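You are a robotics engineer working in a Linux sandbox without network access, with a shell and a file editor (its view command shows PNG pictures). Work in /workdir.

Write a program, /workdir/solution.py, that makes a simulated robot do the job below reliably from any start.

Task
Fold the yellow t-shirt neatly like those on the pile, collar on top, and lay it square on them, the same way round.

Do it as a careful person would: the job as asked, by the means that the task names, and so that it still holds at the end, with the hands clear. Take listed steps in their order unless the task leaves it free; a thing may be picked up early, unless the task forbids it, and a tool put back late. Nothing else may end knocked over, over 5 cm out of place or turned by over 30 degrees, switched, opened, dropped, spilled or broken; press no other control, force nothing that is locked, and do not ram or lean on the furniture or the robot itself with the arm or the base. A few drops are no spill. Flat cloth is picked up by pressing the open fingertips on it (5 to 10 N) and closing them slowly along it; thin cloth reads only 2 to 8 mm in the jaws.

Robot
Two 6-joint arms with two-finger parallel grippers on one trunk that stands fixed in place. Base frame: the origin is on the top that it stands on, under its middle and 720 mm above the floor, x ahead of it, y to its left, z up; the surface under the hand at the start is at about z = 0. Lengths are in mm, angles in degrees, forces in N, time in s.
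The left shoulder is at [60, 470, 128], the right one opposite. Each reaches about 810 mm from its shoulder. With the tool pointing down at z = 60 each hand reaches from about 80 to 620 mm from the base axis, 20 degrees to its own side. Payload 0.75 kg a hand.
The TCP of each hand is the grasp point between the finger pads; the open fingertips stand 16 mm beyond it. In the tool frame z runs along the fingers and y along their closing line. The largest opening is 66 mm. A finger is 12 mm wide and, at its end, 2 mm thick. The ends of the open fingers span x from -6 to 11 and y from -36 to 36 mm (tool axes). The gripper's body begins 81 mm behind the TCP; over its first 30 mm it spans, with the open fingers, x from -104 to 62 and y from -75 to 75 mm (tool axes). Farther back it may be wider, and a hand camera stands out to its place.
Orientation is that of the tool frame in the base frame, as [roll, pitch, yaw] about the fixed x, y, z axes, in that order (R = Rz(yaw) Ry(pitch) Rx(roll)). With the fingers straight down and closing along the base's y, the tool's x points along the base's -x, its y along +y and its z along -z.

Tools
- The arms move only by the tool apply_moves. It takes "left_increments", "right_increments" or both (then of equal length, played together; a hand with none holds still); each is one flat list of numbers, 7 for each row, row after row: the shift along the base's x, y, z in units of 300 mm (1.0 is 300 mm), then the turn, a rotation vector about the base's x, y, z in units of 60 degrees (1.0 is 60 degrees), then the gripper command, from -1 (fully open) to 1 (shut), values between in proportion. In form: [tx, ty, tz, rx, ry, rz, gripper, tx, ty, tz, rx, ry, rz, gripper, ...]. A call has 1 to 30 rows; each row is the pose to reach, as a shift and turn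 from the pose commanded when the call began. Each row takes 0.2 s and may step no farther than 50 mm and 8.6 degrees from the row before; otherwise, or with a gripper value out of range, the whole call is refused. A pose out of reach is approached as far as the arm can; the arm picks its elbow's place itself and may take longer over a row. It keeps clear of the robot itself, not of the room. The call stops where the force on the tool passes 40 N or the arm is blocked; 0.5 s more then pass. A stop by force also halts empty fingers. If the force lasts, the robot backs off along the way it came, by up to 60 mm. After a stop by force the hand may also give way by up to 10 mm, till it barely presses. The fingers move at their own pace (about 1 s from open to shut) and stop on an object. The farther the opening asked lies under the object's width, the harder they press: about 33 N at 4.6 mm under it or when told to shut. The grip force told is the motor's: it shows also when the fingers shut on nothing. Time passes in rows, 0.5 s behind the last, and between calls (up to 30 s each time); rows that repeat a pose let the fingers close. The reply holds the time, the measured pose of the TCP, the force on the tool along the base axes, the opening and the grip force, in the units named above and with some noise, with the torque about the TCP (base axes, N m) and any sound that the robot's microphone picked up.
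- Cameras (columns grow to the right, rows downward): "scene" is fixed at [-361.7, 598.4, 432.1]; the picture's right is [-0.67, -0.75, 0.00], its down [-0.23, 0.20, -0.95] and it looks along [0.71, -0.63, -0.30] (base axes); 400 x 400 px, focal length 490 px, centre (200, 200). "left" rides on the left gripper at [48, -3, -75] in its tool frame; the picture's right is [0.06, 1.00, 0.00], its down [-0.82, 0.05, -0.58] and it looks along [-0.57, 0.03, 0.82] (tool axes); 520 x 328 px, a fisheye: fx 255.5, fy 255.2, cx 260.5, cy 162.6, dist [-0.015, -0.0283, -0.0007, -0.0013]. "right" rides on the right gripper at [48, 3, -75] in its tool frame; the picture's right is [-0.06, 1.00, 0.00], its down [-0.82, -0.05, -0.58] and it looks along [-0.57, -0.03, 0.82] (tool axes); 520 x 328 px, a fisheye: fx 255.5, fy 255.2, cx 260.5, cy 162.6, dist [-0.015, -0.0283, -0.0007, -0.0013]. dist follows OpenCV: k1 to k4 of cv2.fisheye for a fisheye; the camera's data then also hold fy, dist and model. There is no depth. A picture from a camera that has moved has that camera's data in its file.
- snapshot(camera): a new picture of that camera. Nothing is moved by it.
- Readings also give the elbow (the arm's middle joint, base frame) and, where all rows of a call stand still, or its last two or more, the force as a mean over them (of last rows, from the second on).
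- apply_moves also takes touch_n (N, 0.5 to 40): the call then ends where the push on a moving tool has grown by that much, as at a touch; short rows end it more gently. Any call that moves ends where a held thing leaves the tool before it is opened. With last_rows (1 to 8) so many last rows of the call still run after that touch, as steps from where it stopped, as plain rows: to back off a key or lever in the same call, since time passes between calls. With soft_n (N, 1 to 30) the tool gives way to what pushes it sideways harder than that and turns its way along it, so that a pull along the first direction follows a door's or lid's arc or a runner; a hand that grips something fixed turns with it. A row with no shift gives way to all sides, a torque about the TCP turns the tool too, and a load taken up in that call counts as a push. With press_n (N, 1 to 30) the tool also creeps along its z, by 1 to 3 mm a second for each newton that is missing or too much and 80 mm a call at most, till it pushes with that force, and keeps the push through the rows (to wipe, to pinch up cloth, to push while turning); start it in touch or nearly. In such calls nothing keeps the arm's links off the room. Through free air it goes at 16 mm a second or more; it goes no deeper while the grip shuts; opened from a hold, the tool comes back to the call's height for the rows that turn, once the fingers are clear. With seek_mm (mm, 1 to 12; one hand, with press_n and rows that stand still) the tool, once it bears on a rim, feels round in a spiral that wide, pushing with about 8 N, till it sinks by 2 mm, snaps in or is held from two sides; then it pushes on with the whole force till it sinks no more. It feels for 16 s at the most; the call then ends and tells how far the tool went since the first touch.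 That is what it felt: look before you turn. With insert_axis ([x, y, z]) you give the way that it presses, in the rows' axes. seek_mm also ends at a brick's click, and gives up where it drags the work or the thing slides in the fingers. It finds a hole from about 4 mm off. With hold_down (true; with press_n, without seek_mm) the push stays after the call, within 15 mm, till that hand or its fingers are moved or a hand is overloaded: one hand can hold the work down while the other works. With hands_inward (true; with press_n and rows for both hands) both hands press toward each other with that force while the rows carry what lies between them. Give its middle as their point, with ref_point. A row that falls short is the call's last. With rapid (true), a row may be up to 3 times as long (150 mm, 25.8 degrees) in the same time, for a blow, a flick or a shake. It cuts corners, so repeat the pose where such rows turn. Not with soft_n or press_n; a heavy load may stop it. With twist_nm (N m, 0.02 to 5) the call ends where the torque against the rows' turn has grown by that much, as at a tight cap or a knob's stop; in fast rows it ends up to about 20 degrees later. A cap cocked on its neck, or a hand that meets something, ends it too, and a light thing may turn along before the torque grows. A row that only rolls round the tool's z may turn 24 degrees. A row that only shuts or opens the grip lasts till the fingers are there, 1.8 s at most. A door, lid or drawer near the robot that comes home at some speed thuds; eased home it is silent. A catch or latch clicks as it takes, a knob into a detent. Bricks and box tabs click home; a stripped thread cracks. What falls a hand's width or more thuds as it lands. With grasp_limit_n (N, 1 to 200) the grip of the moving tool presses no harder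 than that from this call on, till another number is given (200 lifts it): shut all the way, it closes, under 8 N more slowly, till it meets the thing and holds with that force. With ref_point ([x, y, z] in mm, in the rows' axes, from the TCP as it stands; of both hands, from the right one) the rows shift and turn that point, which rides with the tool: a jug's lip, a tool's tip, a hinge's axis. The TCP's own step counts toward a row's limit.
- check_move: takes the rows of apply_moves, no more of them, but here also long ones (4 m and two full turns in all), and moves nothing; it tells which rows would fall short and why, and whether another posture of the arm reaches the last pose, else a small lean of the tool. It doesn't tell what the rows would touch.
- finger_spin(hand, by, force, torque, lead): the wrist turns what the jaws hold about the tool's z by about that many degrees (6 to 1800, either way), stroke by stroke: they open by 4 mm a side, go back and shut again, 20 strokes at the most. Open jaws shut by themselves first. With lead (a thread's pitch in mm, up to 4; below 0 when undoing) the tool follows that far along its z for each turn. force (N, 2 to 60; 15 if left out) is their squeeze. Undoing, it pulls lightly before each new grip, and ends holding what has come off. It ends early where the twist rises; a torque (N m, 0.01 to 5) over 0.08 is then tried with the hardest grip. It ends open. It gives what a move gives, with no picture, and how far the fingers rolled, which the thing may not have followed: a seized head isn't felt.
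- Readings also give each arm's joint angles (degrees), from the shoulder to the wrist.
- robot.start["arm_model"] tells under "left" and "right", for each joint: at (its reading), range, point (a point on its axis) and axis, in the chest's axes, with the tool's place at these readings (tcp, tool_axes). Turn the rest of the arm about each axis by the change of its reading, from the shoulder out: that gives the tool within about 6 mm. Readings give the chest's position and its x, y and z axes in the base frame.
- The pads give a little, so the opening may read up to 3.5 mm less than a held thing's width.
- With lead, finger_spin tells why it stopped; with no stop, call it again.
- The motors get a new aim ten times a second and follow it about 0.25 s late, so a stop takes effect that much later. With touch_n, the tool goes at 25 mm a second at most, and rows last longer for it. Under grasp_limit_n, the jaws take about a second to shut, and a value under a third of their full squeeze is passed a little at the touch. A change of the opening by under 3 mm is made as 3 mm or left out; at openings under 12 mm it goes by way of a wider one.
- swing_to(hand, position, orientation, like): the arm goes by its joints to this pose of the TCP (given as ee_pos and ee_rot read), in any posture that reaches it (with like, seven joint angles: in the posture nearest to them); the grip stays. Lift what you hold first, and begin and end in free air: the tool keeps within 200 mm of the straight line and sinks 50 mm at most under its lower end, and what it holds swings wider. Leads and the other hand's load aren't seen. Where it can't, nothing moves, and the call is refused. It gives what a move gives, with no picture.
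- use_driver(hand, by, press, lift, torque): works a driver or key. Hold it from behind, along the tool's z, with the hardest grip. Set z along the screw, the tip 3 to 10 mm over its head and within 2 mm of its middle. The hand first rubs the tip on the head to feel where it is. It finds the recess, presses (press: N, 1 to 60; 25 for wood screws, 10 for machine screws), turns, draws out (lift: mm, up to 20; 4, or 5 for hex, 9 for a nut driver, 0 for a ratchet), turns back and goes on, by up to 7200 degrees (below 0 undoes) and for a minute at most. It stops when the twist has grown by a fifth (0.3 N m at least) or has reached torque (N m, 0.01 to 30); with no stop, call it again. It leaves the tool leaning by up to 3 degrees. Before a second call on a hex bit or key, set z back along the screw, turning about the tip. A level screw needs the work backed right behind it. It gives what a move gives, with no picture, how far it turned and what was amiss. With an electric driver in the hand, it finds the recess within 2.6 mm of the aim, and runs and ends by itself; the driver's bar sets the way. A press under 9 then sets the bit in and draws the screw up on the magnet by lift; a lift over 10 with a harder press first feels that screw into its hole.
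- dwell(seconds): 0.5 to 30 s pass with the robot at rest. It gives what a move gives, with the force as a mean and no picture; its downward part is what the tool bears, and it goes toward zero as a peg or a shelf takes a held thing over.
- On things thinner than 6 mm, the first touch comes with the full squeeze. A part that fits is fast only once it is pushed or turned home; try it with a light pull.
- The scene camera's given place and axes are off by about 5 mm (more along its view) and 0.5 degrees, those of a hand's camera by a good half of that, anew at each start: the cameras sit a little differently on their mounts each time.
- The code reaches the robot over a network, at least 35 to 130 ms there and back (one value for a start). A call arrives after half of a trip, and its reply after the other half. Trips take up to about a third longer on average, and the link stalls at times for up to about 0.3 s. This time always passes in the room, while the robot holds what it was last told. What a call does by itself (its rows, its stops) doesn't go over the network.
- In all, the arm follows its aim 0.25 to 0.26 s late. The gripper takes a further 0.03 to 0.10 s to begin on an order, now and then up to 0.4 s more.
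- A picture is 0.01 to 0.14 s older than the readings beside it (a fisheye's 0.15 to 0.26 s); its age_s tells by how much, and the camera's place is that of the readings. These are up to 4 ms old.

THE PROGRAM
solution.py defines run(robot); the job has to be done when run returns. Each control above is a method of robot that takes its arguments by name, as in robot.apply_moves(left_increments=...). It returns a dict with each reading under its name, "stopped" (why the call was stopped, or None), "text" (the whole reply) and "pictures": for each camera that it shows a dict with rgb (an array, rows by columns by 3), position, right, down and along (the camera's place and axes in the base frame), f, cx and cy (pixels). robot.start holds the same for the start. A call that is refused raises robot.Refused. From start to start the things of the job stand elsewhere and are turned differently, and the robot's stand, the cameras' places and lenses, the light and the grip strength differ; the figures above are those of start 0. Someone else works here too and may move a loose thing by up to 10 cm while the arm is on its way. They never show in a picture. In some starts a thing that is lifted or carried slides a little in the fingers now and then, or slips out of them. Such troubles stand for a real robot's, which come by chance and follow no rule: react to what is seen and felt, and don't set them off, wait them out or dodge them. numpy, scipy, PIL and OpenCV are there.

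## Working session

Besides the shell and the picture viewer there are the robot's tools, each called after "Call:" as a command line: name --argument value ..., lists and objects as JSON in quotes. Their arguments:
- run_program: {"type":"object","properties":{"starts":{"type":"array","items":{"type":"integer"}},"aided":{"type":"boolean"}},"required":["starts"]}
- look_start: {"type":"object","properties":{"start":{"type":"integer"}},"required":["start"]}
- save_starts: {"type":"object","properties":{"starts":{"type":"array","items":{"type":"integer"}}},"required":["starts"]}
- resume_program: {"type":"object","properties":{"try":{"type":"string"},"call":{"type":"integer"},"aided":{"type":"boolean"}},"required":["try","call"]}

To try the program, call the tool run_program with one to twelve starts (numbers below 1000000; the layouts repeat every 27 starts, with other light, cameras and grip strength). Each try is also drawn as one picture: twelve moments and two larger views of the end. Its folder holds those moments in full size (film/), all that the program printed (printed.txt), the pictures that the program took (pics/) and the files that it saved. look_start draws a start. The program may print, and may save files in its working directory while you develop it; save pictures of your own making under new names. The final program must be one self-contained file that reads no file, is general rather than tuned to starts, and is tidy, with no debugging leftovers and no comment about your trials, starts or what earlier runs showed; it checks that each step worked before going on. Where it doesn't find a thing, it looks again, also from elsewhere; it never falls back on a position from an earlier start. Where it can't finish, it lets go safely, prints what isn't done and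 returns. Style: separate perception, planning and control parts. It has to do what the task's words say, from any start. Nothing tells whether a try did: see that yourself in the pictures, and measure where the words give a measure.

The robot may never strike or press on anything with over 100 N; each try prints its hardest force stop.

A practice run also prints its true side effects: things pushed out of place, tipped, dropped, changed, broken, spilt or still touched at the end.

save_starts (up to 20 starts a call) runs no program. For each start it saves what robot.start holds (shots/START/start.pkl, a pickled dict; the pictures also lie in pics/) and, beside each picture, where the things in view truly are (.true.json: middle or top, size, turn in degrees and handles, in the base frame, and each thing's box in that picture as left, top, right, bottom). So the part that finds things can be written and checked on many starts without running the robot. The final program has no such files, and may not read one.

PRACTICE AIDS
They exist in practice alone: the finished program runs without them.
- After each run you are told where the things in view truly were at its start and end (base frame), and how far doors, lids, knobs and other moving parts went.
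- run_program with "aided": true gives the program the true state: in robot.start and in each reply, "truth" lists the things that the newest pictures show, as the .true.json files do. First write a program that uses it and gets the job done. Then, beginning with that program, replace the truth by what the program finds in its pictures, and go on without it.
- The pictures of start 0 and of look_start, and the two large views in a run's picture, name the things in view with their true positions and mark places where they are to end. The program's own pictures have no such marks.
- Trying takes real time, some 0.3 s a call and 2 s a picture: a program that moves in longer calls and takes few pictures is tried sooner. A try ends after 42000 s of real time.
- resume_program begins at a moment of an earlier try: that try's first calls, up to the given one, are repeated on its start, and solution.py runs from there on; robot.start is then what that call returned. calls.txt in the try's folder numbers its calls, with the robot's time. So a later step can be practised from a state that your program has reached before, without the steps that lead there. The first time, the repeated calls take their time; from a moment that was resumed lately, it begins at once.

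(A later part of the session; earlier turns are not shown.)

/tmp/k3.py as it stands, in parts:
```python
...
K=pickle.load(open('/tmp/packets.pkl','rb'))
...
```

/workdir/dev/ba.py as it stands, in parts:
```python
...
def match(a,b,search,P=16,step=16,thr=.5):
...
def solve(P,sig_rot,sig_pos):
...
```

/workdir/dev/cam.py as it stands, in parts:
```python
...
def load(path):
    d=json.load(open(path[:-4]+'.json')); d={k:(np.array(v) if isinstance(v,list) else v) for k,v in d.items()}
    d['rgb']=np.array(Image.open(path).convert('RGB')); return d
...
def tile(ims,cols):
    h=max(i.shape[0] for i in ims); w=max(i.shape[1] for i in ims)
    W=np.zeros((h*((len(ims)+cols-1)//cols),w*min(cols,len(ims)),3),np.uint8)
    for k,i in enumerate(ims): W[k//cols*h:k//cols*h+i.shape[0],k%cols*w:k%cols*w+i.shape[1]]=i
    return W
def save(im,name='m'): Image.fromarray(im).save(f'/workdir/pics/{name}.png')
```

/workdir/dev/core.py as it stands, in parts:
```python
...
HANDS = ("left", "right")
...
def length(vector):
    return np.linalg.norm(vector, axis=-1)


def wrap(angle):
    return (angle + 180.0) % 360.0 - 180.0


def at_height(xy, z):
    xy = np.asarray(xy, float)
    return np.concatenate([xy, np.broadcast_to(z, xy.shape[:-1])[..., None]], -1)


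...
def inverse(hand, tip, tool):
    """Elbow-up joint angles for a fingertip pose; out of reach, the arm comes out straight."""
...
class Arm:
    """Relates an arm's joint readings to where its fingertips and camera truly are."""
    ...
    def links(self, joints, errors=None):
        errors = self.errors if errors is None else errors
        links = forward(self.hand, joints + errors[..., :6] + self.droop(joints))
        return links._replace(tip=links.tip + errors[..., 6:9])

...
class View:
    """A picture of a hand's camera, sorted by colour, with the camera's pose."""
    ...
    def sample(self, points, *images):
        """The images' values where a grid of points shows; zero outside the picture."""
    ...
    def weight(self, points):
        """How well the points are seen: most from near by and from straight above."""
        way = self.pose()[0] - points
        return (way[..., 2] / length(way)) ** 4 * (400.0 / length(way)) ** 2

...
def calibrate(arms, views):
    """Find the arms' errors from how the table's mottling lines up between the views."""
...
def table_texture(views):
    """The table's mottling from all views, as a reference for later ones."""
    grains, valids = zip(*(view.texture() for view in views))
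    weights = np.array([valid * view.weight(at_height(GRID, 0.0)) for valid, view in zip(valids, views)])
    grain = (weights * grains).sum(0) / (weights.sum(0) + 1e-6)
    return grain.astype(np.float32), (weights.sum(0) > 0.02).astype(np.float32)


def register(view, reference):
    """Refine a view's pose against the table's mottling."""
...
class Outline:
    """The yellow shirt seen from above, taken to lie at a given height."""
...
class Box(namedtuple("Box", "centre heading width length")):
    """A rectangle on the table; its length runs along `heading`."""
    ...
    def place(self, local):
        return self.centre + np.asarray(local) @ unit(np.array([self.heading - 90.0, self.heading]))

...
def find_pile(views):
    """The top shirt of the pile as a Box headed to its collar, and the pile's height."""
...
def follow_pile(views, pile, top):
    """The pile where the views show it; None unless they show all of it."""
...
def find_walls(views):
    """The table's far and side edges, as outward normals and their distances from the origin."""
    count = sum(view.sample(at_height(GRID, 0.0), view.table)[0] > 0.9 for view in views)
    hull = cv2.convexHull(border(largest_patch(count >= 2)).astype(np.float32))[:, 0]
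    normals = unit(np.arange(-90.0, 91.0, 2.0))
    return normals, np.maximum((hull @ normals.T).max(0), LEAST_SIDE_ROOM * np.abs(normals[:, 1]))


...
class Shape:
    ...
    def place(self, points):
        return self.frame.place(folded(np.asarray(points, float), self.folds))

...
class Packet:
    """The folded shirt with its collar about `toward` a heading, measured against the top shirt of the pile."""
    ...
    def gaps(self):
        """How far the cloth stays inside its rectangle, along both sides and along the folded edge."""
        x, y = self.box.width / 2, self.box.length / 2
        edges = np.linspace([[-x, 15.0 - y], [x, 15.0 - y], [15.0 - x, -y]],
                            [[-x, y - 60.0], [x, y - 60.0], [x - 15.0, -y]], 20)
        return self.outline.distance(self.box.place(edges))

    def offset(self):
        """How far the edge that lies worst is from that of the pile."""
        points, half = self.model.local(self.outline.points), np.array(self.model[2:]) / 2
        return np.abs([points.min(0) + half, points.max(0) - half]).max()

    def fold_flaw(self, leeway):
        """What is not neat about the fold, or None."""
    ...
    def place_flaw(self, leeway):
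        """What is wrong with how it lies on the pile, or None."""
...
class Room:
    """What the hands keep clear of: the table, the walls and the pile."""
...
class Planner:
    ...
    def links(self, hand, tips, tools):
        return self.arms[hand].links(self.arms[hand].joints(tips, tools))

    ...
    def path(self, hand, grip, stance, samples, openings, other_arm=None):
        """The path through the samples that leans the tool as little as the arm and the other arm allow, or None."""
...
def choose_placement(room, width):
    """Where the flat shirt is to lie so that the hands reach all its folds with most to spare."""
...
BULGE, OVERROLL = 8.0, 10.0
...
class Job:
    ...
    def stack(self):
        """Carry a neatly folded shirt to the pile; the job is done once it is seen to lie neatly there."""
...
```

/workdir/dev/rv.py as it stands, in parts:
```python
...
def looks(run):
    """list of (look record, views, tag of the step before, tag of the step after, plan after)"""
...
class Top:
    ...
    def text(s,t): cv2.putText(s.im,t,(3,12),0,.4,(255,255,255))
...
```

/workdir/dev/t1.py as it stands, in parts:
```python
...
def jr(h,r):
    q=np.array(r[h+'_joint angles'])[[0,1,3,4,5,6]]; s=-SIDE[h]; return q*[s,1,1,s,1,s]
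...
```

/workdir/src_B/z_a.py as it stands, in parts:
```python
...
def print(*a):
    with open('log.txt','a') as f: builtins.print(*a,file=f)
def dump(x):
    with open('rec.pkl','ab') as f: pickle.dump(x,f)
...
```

```bash
cd /workdir/runs; for s in 114 129 120; do echo == $s; ls -l --time-style=full-iso 034_start$s/pics/*.png | tail -22 | awk '{print substr($7,1,8), $9}' | sed 's/034.*pics.//' | tr '\n' ' '; echo; done; tail -45 034_start120/calls.txt | tr '\n' ';'; cat ../dev/t1.py | head -20; cat ../dev/cam.py | head -40
```

```text
== 114
00:00:00 182_left.png 00:00:00 183_right.png 00:00:00 192_left.png 00:00:00 193_right.png 00:00:00 195_left.png 00:00:00 196_right.png 00:00:00 198_left.png 00:00:00 199_right.png 00:00:00 203_left.png 00:00:00 204_right.png 00:00:00 214_left.png 00:00:00 215_right.png 00:00:00 217_left.png 00:00:00 218_right.png 00:00:00 220_left.png 00:00:00 221_right.png 00:00:00 223_left.png 00:00:00 224_right.png 00:00:00 226_left.png 00:00:00 227_right.png 00:00:00 230_left.png 00:00:00 231_right.png 
== 129
00:00:00 156_left.png 00:00:00 157_right.png 00:00:00 166_left.png 00:00:00 167_right.png 00:00:00 169_left.png 00:00:00 170_right.png 00:00:00 172_left.png 00:00:00 173_right.png 00:00:00 178_left.png 00:00:00 179_right.png 00:00:00 191_left.png 00:00:00 192_right.png 00:00:00 194_left.png 00:00:00 195_right.png 00:00:00 197_left.png 00:00:00 198_right.png 00:00:00 200_left.png 00:00:00 201_right.png 00:00:00 203_left.png 00:00:00 204_right.png 00:00:00 208_left.png 00:00:00 209_right.png 
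== 120
00:00:00 198_left.png 00:00:00 199_right.png 00:00:00 201_left.png 00:00:00 202_right.png 00:00:00 204_left.png 00:00:00 205_right.png 00:00:00 207_left.png 00:00:00 208_right.png 00:00:00 210_left.png 00:00:00 211_right.png 00:00:00 214_left.png 00:00:00 215_right.png 00:00:00 224_left.png 00:00:00 225_right.png 00:00:00 227_left.png 00:00:00 228_right.png 00:00:00 230_left.png 00:00:00 231_right.png 00:00:00 233_left.png 00:00:00 234_right.png 00:00:00 236_left.png 00:00:00 237_right.png 
163 262.8 s apply_moves;164 263.6 s apply_moves;165 265.7 s apply_moves;166 269.2 s apply_moves;167 271.4 s apply_moves;168 276.2 s apply_moves;169 276.2 s snapshot;170 276.3 s snapshot;171 278.8 s apply_moves;172 278.9 s snapshot;173 278.9 s snapshot;174 281.6 s apply_moves;175 281.6 s snapshot;176 281.7 s snapshot;177 284.5 s apply_moves;178 284.6 s snapshot;179 284.7 s snapshot;180 287.0 s apply_moves;181 287.0 s snapshot;182 287.1 s snapshot;183 296.0 s apply_moves;184 296.0 s snapshot;185 296.1 s snapshot;186 297.4 s apply_moves;187 299.1 s apply_moves;188 299.9 s apply_moves;189 303.7 s apply_moves;190 306.1 s apply_moves;191 308.3 s apply_moves;192 313.1 s apply_moves;193 313.2 s snapshot;194 313.4 s snapshot;195 315.8 s apply_moves;196 315.9 s snapshot;197 316.0 s snapshot;198 318.6 s apply_moves;199 318.7 s snapshot;200 318.8 s snapshot;201 321.6 s apply_moves;202 321.7 s snapshot;203 321.8 s snapshot;204 324.1 s apply_moves;205 324.1 s snapshot;206 324.2 s snapshot;207 329.0 s apply_moves;import sys; sys.path.insert(0,'/workdir/dev')
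from core import *
import pickle,glob,time,json
from cam import tile,save
np.set_printoptions(precision=1,suppress=True,linewidth=200)
def jr(h,r):
    q=np.array(r[h+'_joint angles'])[[0,1,3,4,5,6]]; s=-SIDE[h]; return q*[s,1,1,s,1,s]
def disp(a): return np.ascontiguousarray(a[::-1,::-1])
def px(p): c=to_cells(p); return (int(511-c[1]),int(419-c[0]))
def mosaic(views,h=0):
    P=at_height(GRID,h); acc=0;tot=0
    for v in views:
        rgb,o=v.sample(P,v.picture['rgb'],v.open); w=(v.weight(P)**2*(o>.99))[...,None]; acc=acc+rgb*w; tot=tot+w
    return disp((acc/(tot+1e-9)).astype(np.uint8))
if __name__=='__main__':
  ims=[]
  for r in sorted(glob.glob('/workdir/runs/016_*')):
    L=pickle.load(open(r+'/log.pkl','rb')); st=int(r.split('start')[1])
    arms={h:Arm(h) for h in HANDS}; t=time.time()
    V=[View(arms[e['cam']],e['pic'],jr(e['cam'],e['read'])) for e in L if e['cam']!='scene' and e['tag']=='survey']
import numpy as np, cv2, json
from PIL import Image
def load(path):
    d=json.load(open(path[:-4]+'.json')); d={k:(np.array(v) if isinstance(v,list) else v) for k,v in d.items()}
    d['rgb']=np.array(Image.open(path).convert('RGB')); return d
def axes(p): return np.array([p['right'],p['down'],p['along']],float)
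def project(p,X):
    c=(np.asarray(X,float)-p['position'])@axes(p).T
    if p.get('model')=='fisheye':
        r=np.hypot(c[...,0],c[...,1])+1e-9; th=np.arctan2(r,c[...,2]); k=p['dist']; t2=th*th
        d=th*(1+t2*(k[0]+t2*(k[1]+t2*(k[2]+t2*k[3]))))
        d=np.where(th<1.3,d,1e3)
        return np.stack([p['cx']+p['f']*d*c[...,0]/r,p['cy']+p['fy']*d*c[...,1]/r],-1)
    z=np.maximum(c[...,2],1e-3)
    return np.stack([p['cx']+p['f']*c[...,0]/z,p['cy']+p['f']*c[...,1]/z],-1)
def rays(p,uv):
    uv=np.asarray(uv,float); x=(uv[...,0]-p['cx'])/p['f']; y=(uv[...,1]-p['cy'])/p.get('fy',p['f'])
    if p.get('model')=='fisheye':
        d=np.hypot(x,y)+1e-9; th=d.copy(); k=p['dist']
        for _ in range(12):
            t2=th*th; th=d/(1+t2*(k[0]+t2*(k[1]+t2*(k[2]+t2*k[3]))))
        c=np.stack([np.sin(th)*x/d,np.sin(th)*y/d,np.cos(th)],-1)
    else:
        c=np.stack([x,y,np.ones_like(x)],-1); c/=np.linalg.norm(c,axis=-1,keepdims=True)
    return c@axes(p)
def onplane(p,uv,z=0):
    d=rays(p,uv); return p['position']+d*((z-p['position'][2])/d[...,2])[...,None]
def ortho(p,z=0,x=(-150,750),y=(-600,600),s=2.,img=None):
    X,Y=np.meshgrid(np.arange(x[1],x[0],-s),np.arange(y[1],y[0],-s),indexing='ij')
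    uv=project(p,np.stack([X,Y,np.full_like(X,z)],-1)).astype(np.float32)
    return cv2.remap(p['rgb'] if img is None else img,uv[...,0],uv[...,1],cv2.INTER_CUBIC if img is None else cv2.INTER_LINEAR)
def grid(im,x=(-150,750),y=(-600,600),s=2.):
    im=im.copy()
    for gx in range(-1000,1000,100):
        for gy in range(-1000,1000,100):
            c=(int((y[1]-gy)/s),int((x[1]-gx)/s)); cv2.drawMarker(im,c,(0,0,255) if gx and gy else (255,255,255),cv2.MARKER_CROSS,5,1)
    return im
def mark(im,P,col=(255,0,255),x=(-150,750),y=(-600,600),s=2.,txt=None):
    for i,q in enumerate(P):
        c=(int((y[1]-q[1])/s),int((x[1]-q[0])/s)); cv2.circle(im,c,3,col,1)
```

```bash
mkdir -p /workdir/cache; cat > /workdir/dev/off.py <<'EOF'
"""rebuild views of a run from its saved pictures"""
import sys,glob,os,pickle,re; sys.path.insert(0,'/workdir/dev')
from core import *
import cam
from cam import tile,save
from t1 import jr
from rv import Top
np.set_printoptions(precision=1,suppress=True,linewidth=200)
def mounts(s):
    S=pickle.load(open(f'/workdir/shots/{s}/start.pkl','rb')); out={}
    for h in HANDS:
        v=View(Arm(h),S['pictures'][h],jr(h,S)); out[h]=(v.mount_place,v.mount_axes)
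    return out
def joints(h,p,m):
    A=np.array([p[k] for k in ('right','down','along')]); tool=np.linalg.solve(A,m[1])
    u,_,vt=np.linalg.svd(tool); tool=u@vt
    return inverse(h,p['position']-tool@m[0],tool)
def groups(run):
    """lists of (number, hand) between gaps"""
    F=sorted((int(os.path.basename(f).split('_')[0]),os.path.basename(f).split('_')[1][:-4]) for f in glob.glob(run+'/pics/*.png'))
    return [f for f in F if f[0]>0]
class Run:
    def __init__(s,n,st):
        s.n,s.st=n,st; s.dir=f'/workdir/runs/{n:03d}_start{st}'; s.m=mounts(st); s.arms={h:Arm(h) for h in HANDS}
        s.files=groups(s.dir); s.cache=f'/workdir/cache/{n}_{st}.pkl'
        s.C=pickle.load(open(s.cache,'rb')) if os.path.exists(s.cache) else None
        if s.C is None:
            V=[s.raw(f) for f in s.files[:20]]; calibrate(s.arms,V); pile,top=find_pile(V)
            s.C=dict(errors={h:s.arms[h].errors for h in HANDS},ref=table_texture(V),walls=find_walls(V),pile=tuple(pile),top=top,play={f:v.play for f,v in zip(s.files,V)})
            s.store()
        for h in HANDS: s.arms[h].errors=s.C['errors'][h]
        s.room=Room(); s.room.walls=s.C['walls']; s.room.pile=Box(*s.C['pile']); s.room.pile_top=s.C['top']
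        s.placement=choose_placement(s.room,s.room.pile.width-BULGE)
        s.split()
    def store(s): pickle.dump(s.C,open(s.cache,'wb'))
    def pic(s,f): return cam.load(f'{s.dir}/pics/{f[0]:03d}_{f[1]}.png')
    def raw(s,f):
        p=s.pic(f); return View(s.arms[f[1]],p,joints(f[1],p,s.m[f[1]]))
    def view(s,f,reg=True):
        v=s.raw(f)
        if f in s.C['play']: v.play=s.C['play'][f]
        elif reg: register(v,s.C['ref']); s.C['play'][f]=v.play
        return v
    def split(s):
        import json
        s.looks=[]; first=None
        for f in s.files[20:]:
            pos=np.array(json.load(open(f'{s.dir}/pics/{f[0]:03d}_{f[1]}.json'))['position'])
            if first is None: first=pos
            if f[1]=='left' and length(pos-first)<25: s.looks.append(dict(files=[],hover=[]))
            s.looks[-1]['hover' if pos[2]<225 else 'files'].append(f)
        s.steps=[l.strip() for l in open(s.dir+'/printed.txt')]
        acts=[l for l in s.steps if re.match('Trail|Laying|Folding',l)]; i=0
        for k in s.looks:
            k['next']=''
            if k['hover'] and i<len(acts): k['next']=acts[i]; i+=1
    def views(s,i):
        k=s.looks[i]
        if 'V' not in k: k['V']=[s.view(f) for f in k['files']]; s.store()
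        return k['V']
def upright(V,B,h,half=150,res=1.15,power=4):
    X,Y=np.meshgrid(np.arange(-half,half,res),np.arange(half,-half,-res)); P=at_height(B.place(np.stack([X,Y],-1)),h); acc=tot=0
    for v in V:
        rgb,o=v.sample(P,v.picture['rgb'],v.open); w=(v.weight(P)**power*(o>.99))[...,None]; acc=acc+rgb*w; tot=tot+w
    return np.ascontiguousarray((acc/(tot+1e-30)).astype(np.uint8)),lambda l:(int((l[0]+half)/res),int((half-l[1])/res))
SHORT={'Trailing the shirt from a corner':'drag','Laying it out by two corners':'ends','Laying it out by its hem':'hem','Folding in a side':'side','Folding it in half':'half','Laying it on the pile':'pile','':'-'}
if __name__=='__main__':
    n=int(sys.argv[1])
    for st in map(int,sys.argv[2:]):
        R=Run(n,st)
        for i in range(len(R.looks)): R.views(i); del R.looks[i]['V']
        p=R.room.pile; print(st,p.centre,round(p.heading),round(p.width),round(p.length),R.room.pile_top,R.placement.frame.centre,R.placement.frame.heading,' '.join(f"{i}:{SHORT[k['next']]}({len(k['files'])})" for i,k in enumerate(R.looks)),flush=True)
EOF
cd /workdir/dev; export OMP_NUM_THREADS=1; (python3 off.py 34 120 114 129 127 132 133 113 122 > /tmp/o1.txt 2>&1 &) ; time python3 off.py 34 108 109 130 134 > /tmp/o2.txt 2>&1; sleep 20; cat /tmp/o1.txt /tmp/o2.txt
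```

```text
120 [ 156.6 -246.4] -8 180 221 38.0 [384.  84.] 117.5 0:drag(14) 1:ends(14) 2:hem(6) 3:side(6) 4:side(6) 5:half(6) 6:pile(10) 7:-(10)
114 [ 133.9 -157.2] -2 179 219 41.0 [376.  84.] 117.5 0:drag(14) 1:ends(14) 2:hem(14) 3:side(6) 4:side(6) 5:half(6) 6:pile(10)
129 [  55.3 -248.5] -7 179 217 41.0 [360.  60.] 110.0 0:drag(14) 1:ends(6) 2:hem(6) 3:side(6) 4:side(6) 5:half(6) 6:pile(10)
127 [  78.2 -212.2] 4 180 220 38.0 [376.  84.] 117.5 0:drag(14) 1:ends(14) 2:hem(6) 3:side(6) 4:side(6) 5:half(6) 6:pile(10) 7:-(10)
132 [ 140.5 -212. ] -12 180 218 41.0 [376.  84.] 117.5 0:drag(14) 1:ends(14) 2:hem(6) 3:side(6) 4:side(6) 5:half(6) 6:pile(10) 7:-(10)
133 [  84.9 -224. ] 3 181 220 38.0 [376.  84.] 117.5 0:drag(14) 1:ends(14) 2:hem(6) 3:side(6) 4:side(6) 5:half(6) 6:pile(10) 7:-(10)
113 [  52.7 -174.3] -13 182 218 38.0 [360.  52.] 107.5 0:drag(14) 1:ends(6) 2:hem(6) 3:ends(6) 4:hem(6) 5:ends(6) 6:hem(6) 7:side(6) 8:side(6) 9:half(6) 10:pile(10) 11:-(10)
122 [  -5.9 -175.9] -10 180 218 41.0 [296.   4.] 90.0 0:drag(14) 1:ends(6) 2:hem(6) 3:ends(14) 4:hem(6) 5:side(14) 6:side(6) 7:half(6) 8:pile(10) 9:drag(18) 10:ends(6) 11:ends(6) 12:ends(14) 13:hem(14) 14:side(6) 15:side(6) 16:-(6) 17:drag(6) 18:ends(6) 19:ends(6) 20:hem(6) 21:ends(6) 22:hem(14) 23:side(6) 24:side(6) 25:half(6) 26:drag(10) 27:ends(6) 28:ends(6) 29:hem(14) 30:ends(6) 31:ends(6) 32:hem(6) 33:ends(6) 34:ends(6) 35:ends(14) 36:ends(14) 37:drag(14) 38:ends(6) 39:ends(6) 40:ends(14) 41:drag(14) 42:ends(14)
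108 [ 153.1 -217.9] 28 179 220 38.0 [376.  84.] 117.5 0:drag(14) 1:ends(14) 2:hem(6) 3:side(6) 4:side(6) 5:half(6) 6:drag(10) 7:ends(14) 8:ends(6) 9:hem(6) 10:ends(6) 11:hem(18) 12:hem(6) 13:hem(6) 14:ends(6) 15:hem(6) 16:side(6) 17:side(10) 18:-(10)
109 [ 117.  -201.1] 31 181 218 38.0 [376.  84.] 117.5 0:drag(14) 1:ends(14) 2:hem(14) 3:side(6) 4:side(6) 5:half(6) 6:drag(10) 7:ends(14) 8:hem(14) 9:drag(6) 10:ends(6) 11:hem(14) 12:side(6) 13:side(6) 14:half(6) 15:pile(10) 16:-(10)
130 [  74.4 -260.5] -6 181 222 38.0 [376.  84.] 117.5 0:drag(14) 1:ends(14) 2:hem(6) 3:side(6) 4:side(6) 5:half(6) 6:pile(10) 7:drag(18) 8:ends(6) 9:hem(6) 10:side(6) 11:side(6) 12:half(6) 13:drag(10) 14:ends(14) 15:hem(6) 16:drag(6) 17:ends(14) 18:hem(6) 19:side(6) 20:side(6) 21:half(6) 22:pile(10) 23:drag(18) 24:ends(14) 25:hem(6) 26:side(6) 27:side(6) 28:half(6) 29:pile(10) 30:-(18)
134 [ 112.2 -207.6] 30 179 219 41.0 [376.  84.] 117.5 0:drag(14) 1:ends(14) 2:hem(14) 3:side(6) 4:side(6) 5:half(6) 6:pile(10) 7:drag(18) 8:ends(14) 9:hem(14) 10:side(6) 11:side(6) 12:half(6) 13:drag(10) 14:ends(14) 15:hem(14) 16:side(6) 17:side(6) 18:half(6) 19:pile(10) 20:drag(10) 21:ends(14) 22:hem(6) 23:side(6) 24:side(6) 25:half(6) 26:drag(10) 27:ends(14) 28:ends(14) 29:ends(14) 30:drag(14) 31:ends(14) 32:ends(14) 33:ends(14) 34:hem(14) 35:side(6) 36:side(6) 37:half(6) 38:pile(10) 39:-(10)
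real	2m35.349s
user	2m29.946s
sys	0m1.441s
```

```bash
cat > /tmp/fin.py <<'EOF'
import sys; sys.path.insert(0,'/workdir/dev')
from off import *
n=int(sys.argv[1]); ims=[]
for st in map(int,sys.argv[2:]):
    R=Run(n,st); V=R.views(len(R.looks)-1); p=follow_pile(V,R.room.pile,R.room.pile_top) or R.room.pile
    O=Outline(V,R.room.pile_top+14); K=Packet(O,p.heading,p)
    im,px=upright(V,p,R.room.pile_top+16.,res=.75); cv2.rectangle(im,px([-94,-114]),px([94,114]),(255,255,255))
    g=K.gaps()
    print(st,f'{K.box.width:.0f}x{K.box.length:.0f} off {K.offset():.0f} turn {wrap(K.box.heading-p.heading):.1f} fill {O.area/K.box.width/K.box.length:.2f} gaps {g.max():.0f}/{np.median(g,0).max():.0f}',K.fold_flaw(1),K.place_flaw(1),len(V))
    cv2.putText(im,f"{st}",(2,14),0,.5,(255,255,255)); ims.append(im)
save(tile(ims,3),'a')
EOF
cd /workdir/dev; python3 /tmp/fin.py 34 108 109 113 120 127 130 132 133 134; ls /workdir/runs/034_start108/pics/*_left.png | wc -l
```

```text
108 182x236 off 17 turn 0.7 fill 0.87 gaps 20/2 the folded shirt is not square None 10
109 188x222 off 10 turn -2.0 fill 0.92 gaps 6/2 None None 10
113 193x222 off 7 turn 5.7 fill 0.89 gaps 13/5 None None 10
120 188x236 off 5 turn 3.4 fill 0.90 gaps 11/4 None None 10
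127 192x244 off 13 turn 6.5 fill 0.88 gaps 18/3 None None 10
130 197x223 off 15 turn -4.9 fill 0.86 gaps 15/11 the folded shirt is not square None 18
132 191x230 off 13 turn 3.4 fill 0.89 gaps 10/4 None None 10
133 207x226 off 11 turn -0.1 fill 0.89 gaps 12/4 None None 10
134 188x226 off 17 turn -4.8 fill 0.90 gaps 12/6 None None 10
112
```

View /workdir/pics/a.png

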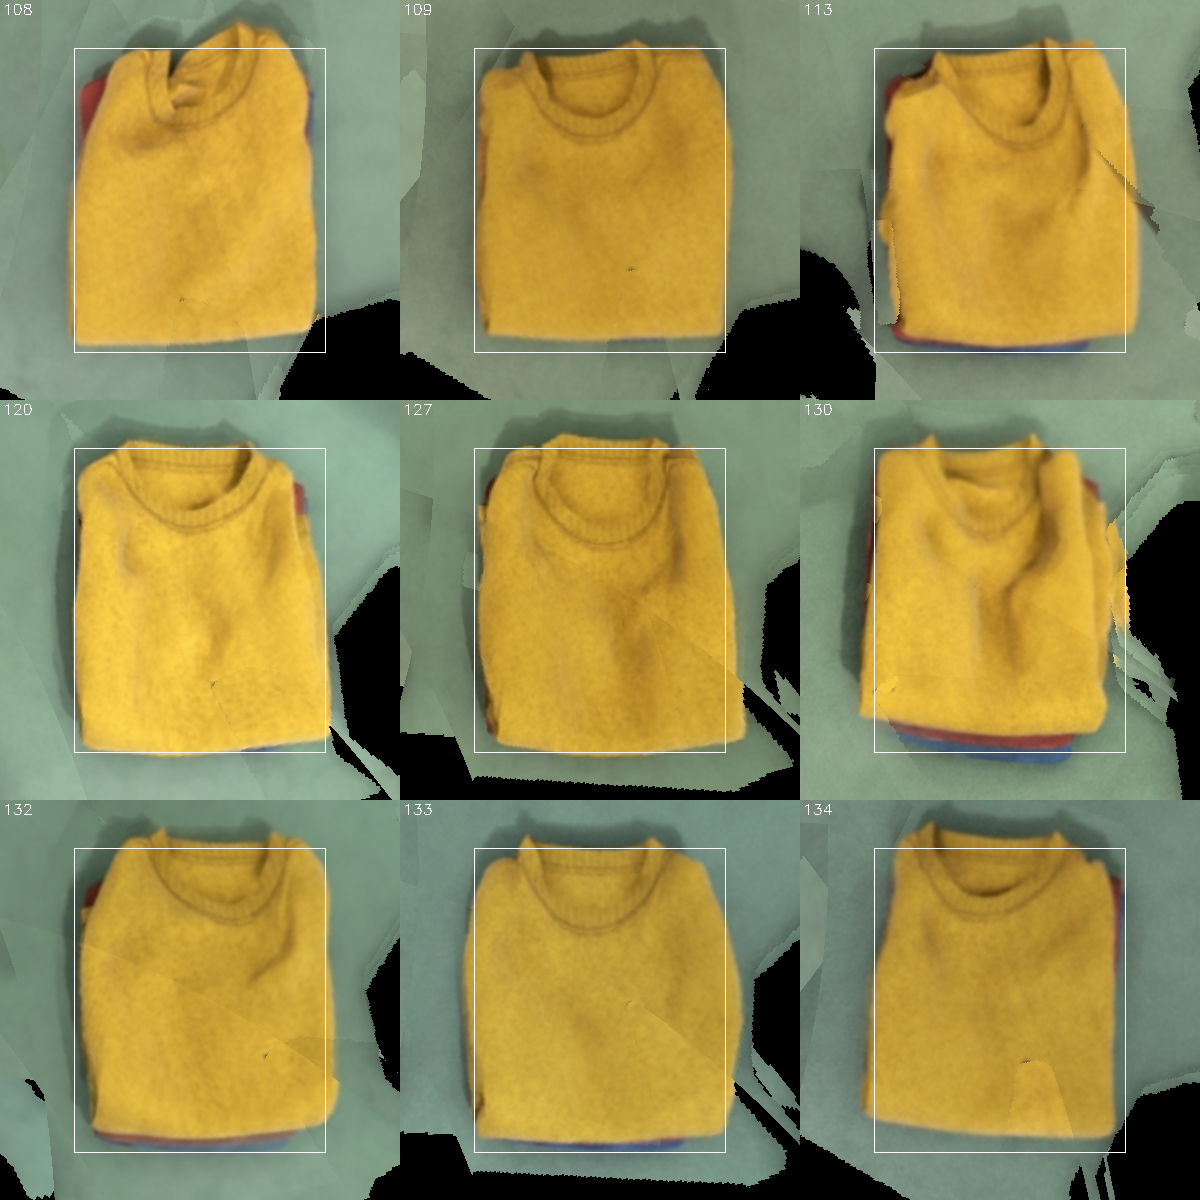

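```bash
cd /workdir/runs; for d in 0[23]*; do [ -f $d/calls.txt ] || echo "no calls: $d"; done
cat > /tmp/st.py <<'EOF'
import sys; sys.path.insert(0,'/workdir/dev')
from off import *
n=int(sys.argv[1]); st=int(sys.argv[2]); lo,hi=int(sys.argv[3]),int(sys.argv[4]); ims=[]
R=Run(n,st)
for i in range(lo,min(hi,len(R.looks))):
    t=Top(R.views(i),4,x=(-140,680),y=(-380,440),res=2.6); t.im=t.im[:315,:315].copy(); t.text(f"{st}#{i} > {SHORT[R.looks[i]['next']]}")
    for f in R.looks[i]['hover']:
        v=R.view(f,False); tip=R.arms[f[1]].links(v.joints).tip; cv2.circle(t.im,t.px(tip),3,(255,0,0) if f[1]=='left' else (0,0,255),1)
    ims.append(t.im)
save(tile(ims,5),'a')
EOF
cd /workdir/dev; python3 /tmp/st.py 34 122 0 20
```

```text
no calls: 026_start0
no calls: 026_start4
no calls: 034_start114
no calls: 034_start129
```

View /workdir/pics/a.png

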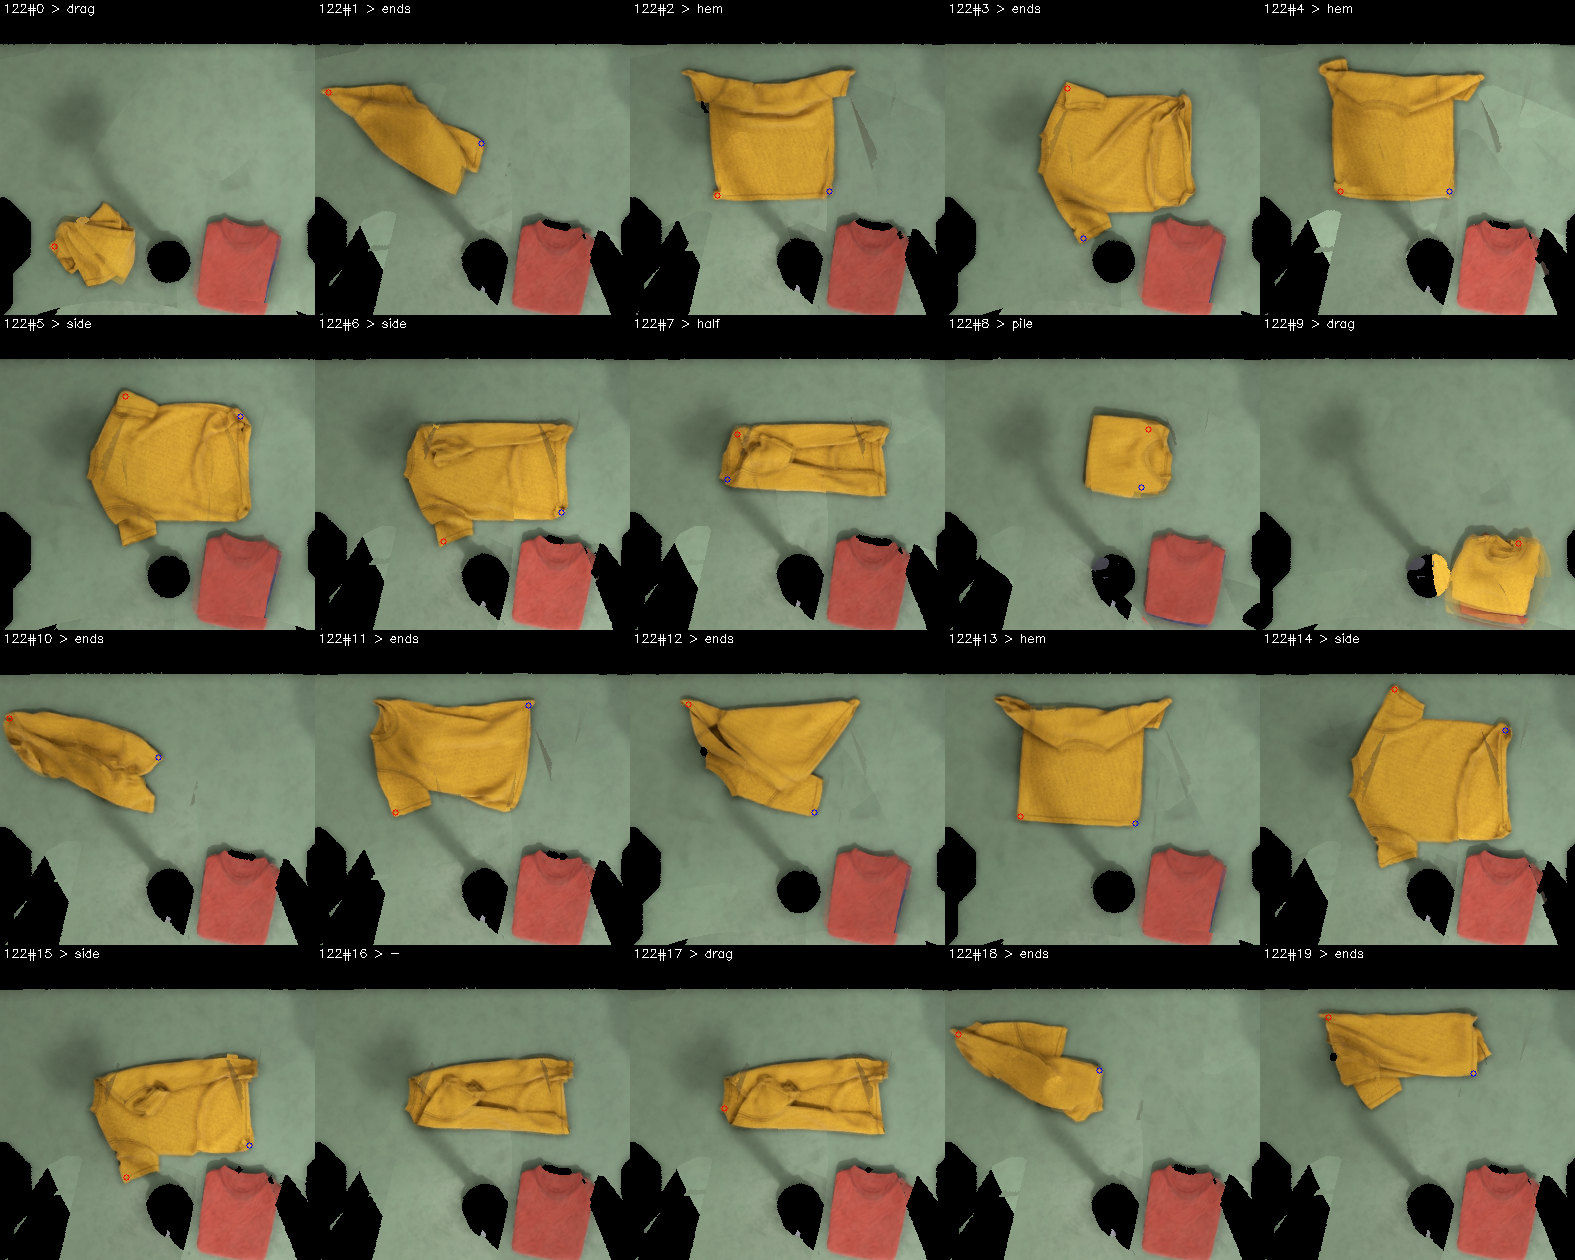

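```bash
cd /workdir/dev; python3 /tmp/st.py 34 122 20 45; ls /workdir/runs/026_start0; tail -3 /workdir/runs/026_start0/printed.txt | cut -c1-200; tail -3 /workdir/runs/026_start4/printed.txt| cut -c1-200; ls -l --time-style=full-iso /workdir/runs/026_*/printed.txt /workdir/runs/026_*/solution.py | awk '{print $7,$9}'
```

```text
log.txt
pics
printed.txt
rec.pkl
solution.py
14:08:15.352211795 /workdir/runs/026_start0/printed.txt
14:08:14.811819339 /workdir/runs/026_start0/solution.py
14:08:48.148190396 /workdir/runs/026_start1/printed.txt
14:08:47.607115396 /workdir/runs/026_start1/solution.py
14:08:48.072190393 /workdir/runs/026_start11/printed.txt
14:08:47.503980072 /workdir/runs/026_start11/solution.py
14:08:49.483014577 /workdir/runs/026_start13/printed.txt
14:08:48.966326958 /workdir/runs/026_start13/solution.py
14:08:14.832188991 /workdir/runs/026_start16/printed.txt
14:08:14.313751652 /workdir/runs/026_start16/solution.py
14:08:49.918893169 /workdir/runs/026_start18/printed.txt
14:08:49.353374635 /workdir/runs/026_start18/solution.py
14:08:48.246700443 /workdir/runs/026_start2/printed.txt
14:08:47.697223070 /workdir/runs/026_start2/solution.py
14:08:14.822758776 /workdir/runs/026_start24/printed.txt
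14:08:14.269674391 /workdir/runs/026_start24/solution.py
14:08:15.256189008 /workdir/runs/026_start26/printed.txt
14:08:14.752611516 /workdir/runs/026_start26/solution.py
14:08:50.072190477 /workdir/runs/026_start4/printed.txt
14:08:49.544037131 /workdir/runs/026_start4/solution.py
14:08:15.916189036 /workdir/runs/026_start6/printed.txt
14:08:15.360189013 /workdir/runs/026_start6/solution.py
14:08:15.500189019 /workdir/runs/026_start9/printed.txt
14:08:14.977848757 /workdir/runs/026_start9/solution.py
```

View /workdir/pics/a.png

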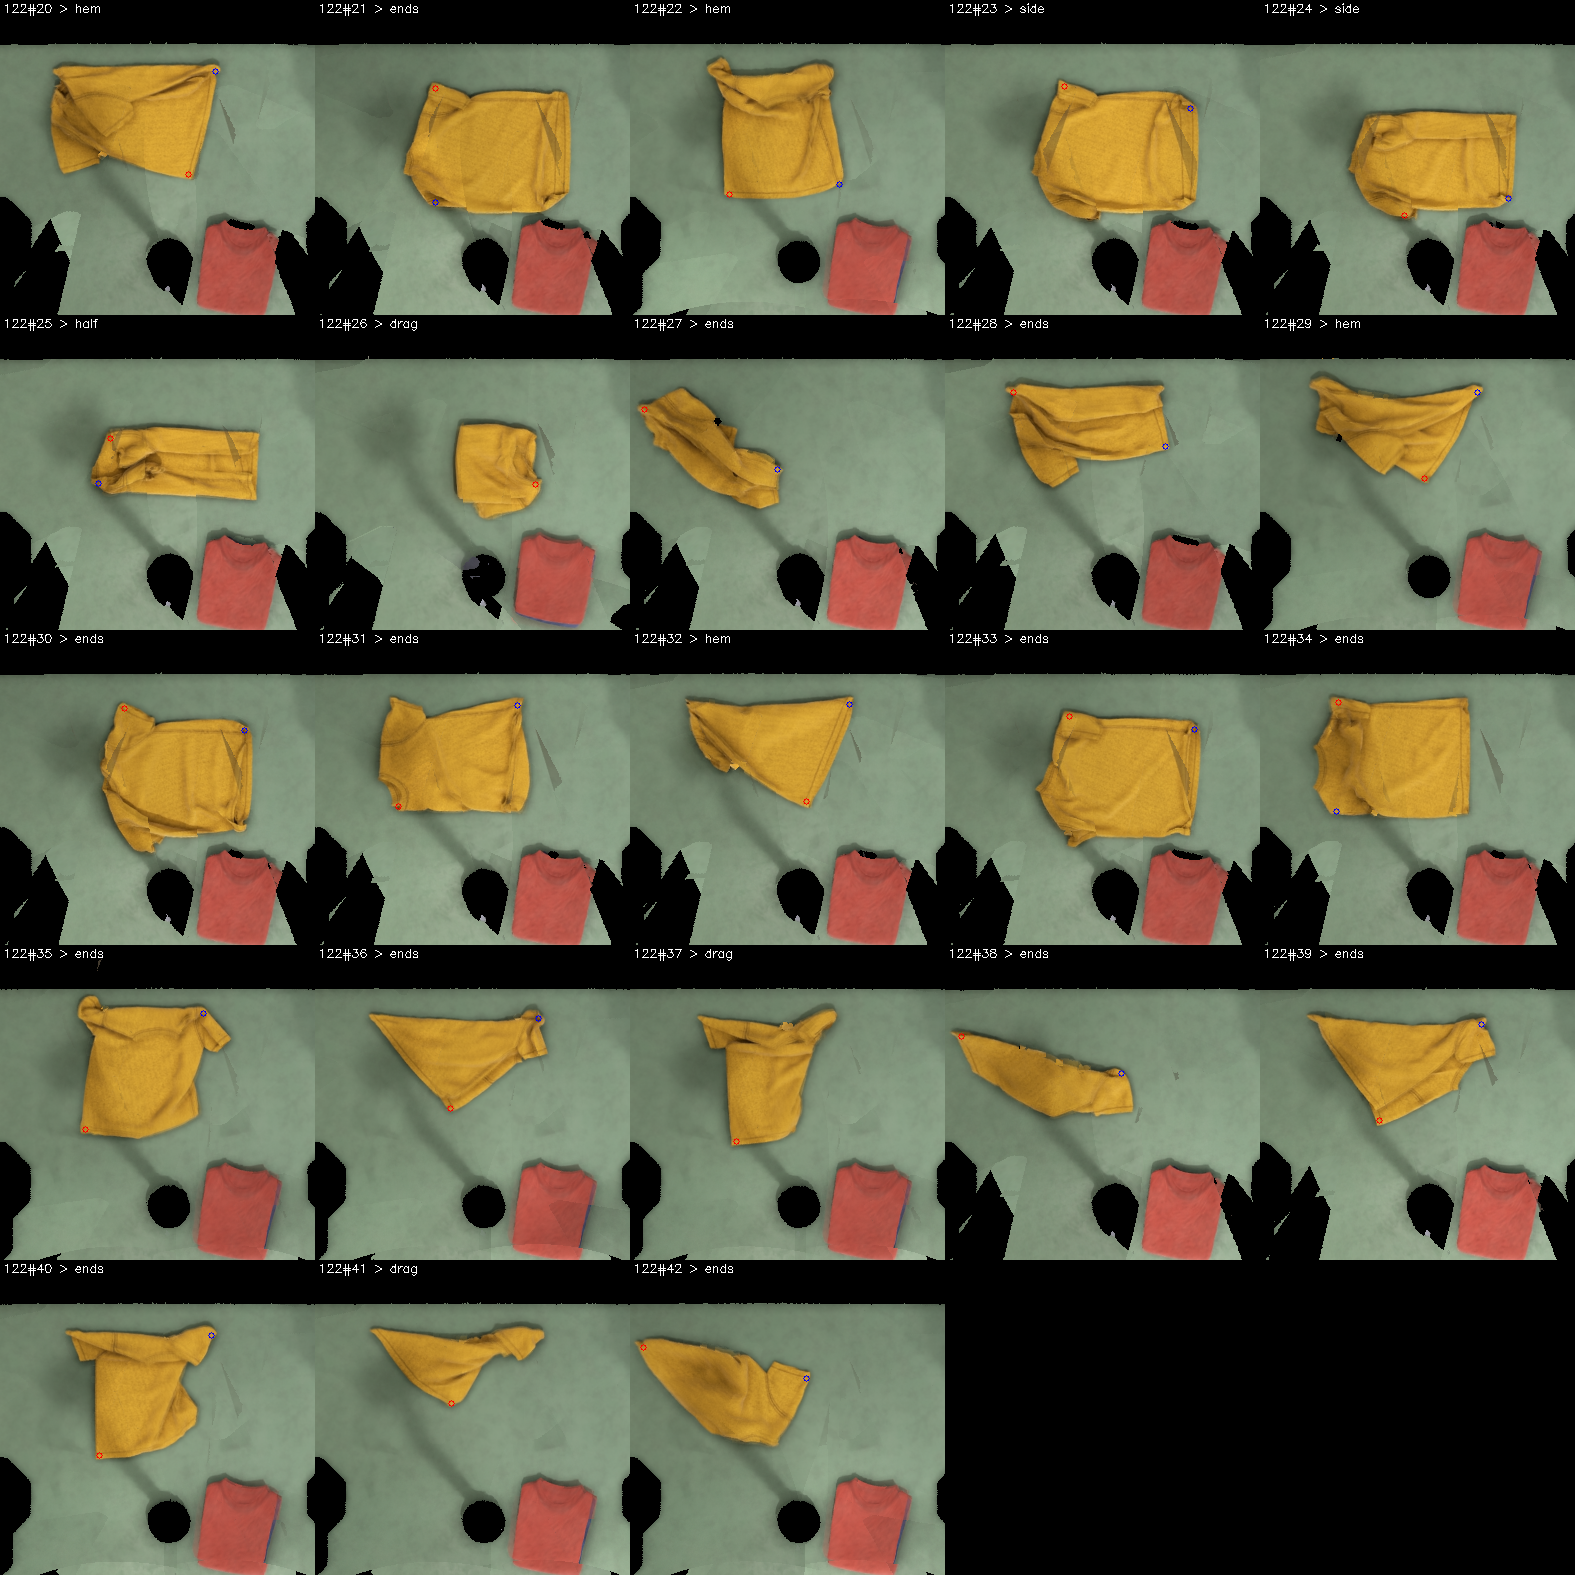

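```bash
cd /workdir/runs; for s in 0 4; do tail -4 026_start$s/log.txt | cut -c1-220; echo; done; ls -d 026* | wc -l; for d in 026*; do echo -n "$d: "; tail -1 $d/log.txt | cut -c1-120; done; cd /workdir/dev;  python3 /tmp/st.py 34 130 2 32
```

```text
  shift [ 2.4 -0.3]
  [245] t=319.0 real 49 l [466.1  84.3  21.5] F[ 1.6 -1.6  9.3] w46.0 r [329.4   8.   13. ] F[-3.2 -3.3 10. ] w45.5 
  [246] t=320.8 real 144 l [456.3  76.7  22.6] F[ 2.9 -3.2 10.9] w4.4 r [339.2  14.2  13.7] F[-0.6 -2.5 10. ] w4.6 
  [250] t=322.1 real 229 l [456.4  76.8  22.6] F[ 2.9 -3.6 11.1] w4.4 r [339.3  14.3  13.7] F[-0.1 -2.4  9.6] w4.6 

  shift [-1.7  2.2]
  [243] t=310.8 real 38 l [489.7  28.7  25. ] F[-4.3  3.2 10.9] w54.2 r [357.6 -34.1  20.2] F[ 0.3 -0.3  7.9] w53.8 
  [244] t=312.6 real 97 l [472.3  35.2  26.5] F[ 1.  -2.6 10.6] w4.8 r [367.5 -14.1  21.4] F[-2.6 -6.8 11.5] w6.2 
  [248] t=313.8 real 43 l [472.1  35.3  26.5] F[-0.1 -0.8 10.4] w4.8 r [367.6 -14.   21.4] F[-2.7 -6.  11.4] w6.2 

12
026_start0:   [250] t=322.1 real 229 l [456.4  76.8  22.6] F[ 2.9 -3.6 11.1] w4.4 r [339.3  14.3  13.7] F[-0.1 -2.4  9.6] w4.6 
026_start1: on the pile: [14.9 45. ] [ -2.  208.  228.5  -0.2]
026_start11: on the pile: [ 1.9 77.6] [  5.  197.7 234.5  -0.5]
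026_start13: SETBACK the hands cannot reach the shirt as it lies
026_start16:   [233] t=299.1 real 124 l [423.2 142.6  73.6] F[ 3.8 -2.7 -1.3] w46.2 r [246.6  89.6  77.2] F[1.2 7.  0. ] w45.8 
026_start18:   [298] t=353.1 real 237 l [156.3 -74.1 121.2] F[-0.2  0.2 -2.3] w45.8 r [ 178.  -342.7  128.5] F[-0.8  0.6 -2.3] w46.3 
026_start2:   [261] t=344.9 real 74 l [ 250.5 -160.9  114.7] F[ 0.   0.3 -3.1] w46.0 r [ 234.7 -320.2  129.5] F[-0.4 -0.2 -1.6] w45.
026_start24:   [272] t=323.1 real 203 l [ 192.6 -129.5  123.5] F[ 0.5 -0.2 -2.4] w46.0 r [ 164.2 -316.3  129.9] F[-1.4  0.9 -3.2] w46
026_start26:   [332] t=395.5 real 134 l [443.1 125.5  71.4] F[ 1.6 -1.  -2.2] w46.4 r [249.4 119.2  83.7] F[ 0.5  6.5 -1.1] w46.1 
026_start4:   [248] t=313.8 real 43 l [472.1  35.3  26.5] F[-0.1 -0.8 10.4] w4.8 r [367.6 -14.   21.4] F[-2.7 -6.  11.4] w6.2 
026_start6:   [270] t=325.3 real 203 l [183.5 -76.  126.4] F[-0.4 -0.9 -1.5] w46.3 r [ 186.7 -248.9  126.6] F[-0.1  0.4 -3.5] w45.8 
026_start9:   [262] t=321.1 real 161 l [ 207.8 -166.1  126.1] F[-2.9  9.4 -0.8] w45.4 r [ 187.7 -288.5  126.8] F[-0.2 -0.4 -2.4] w45
```

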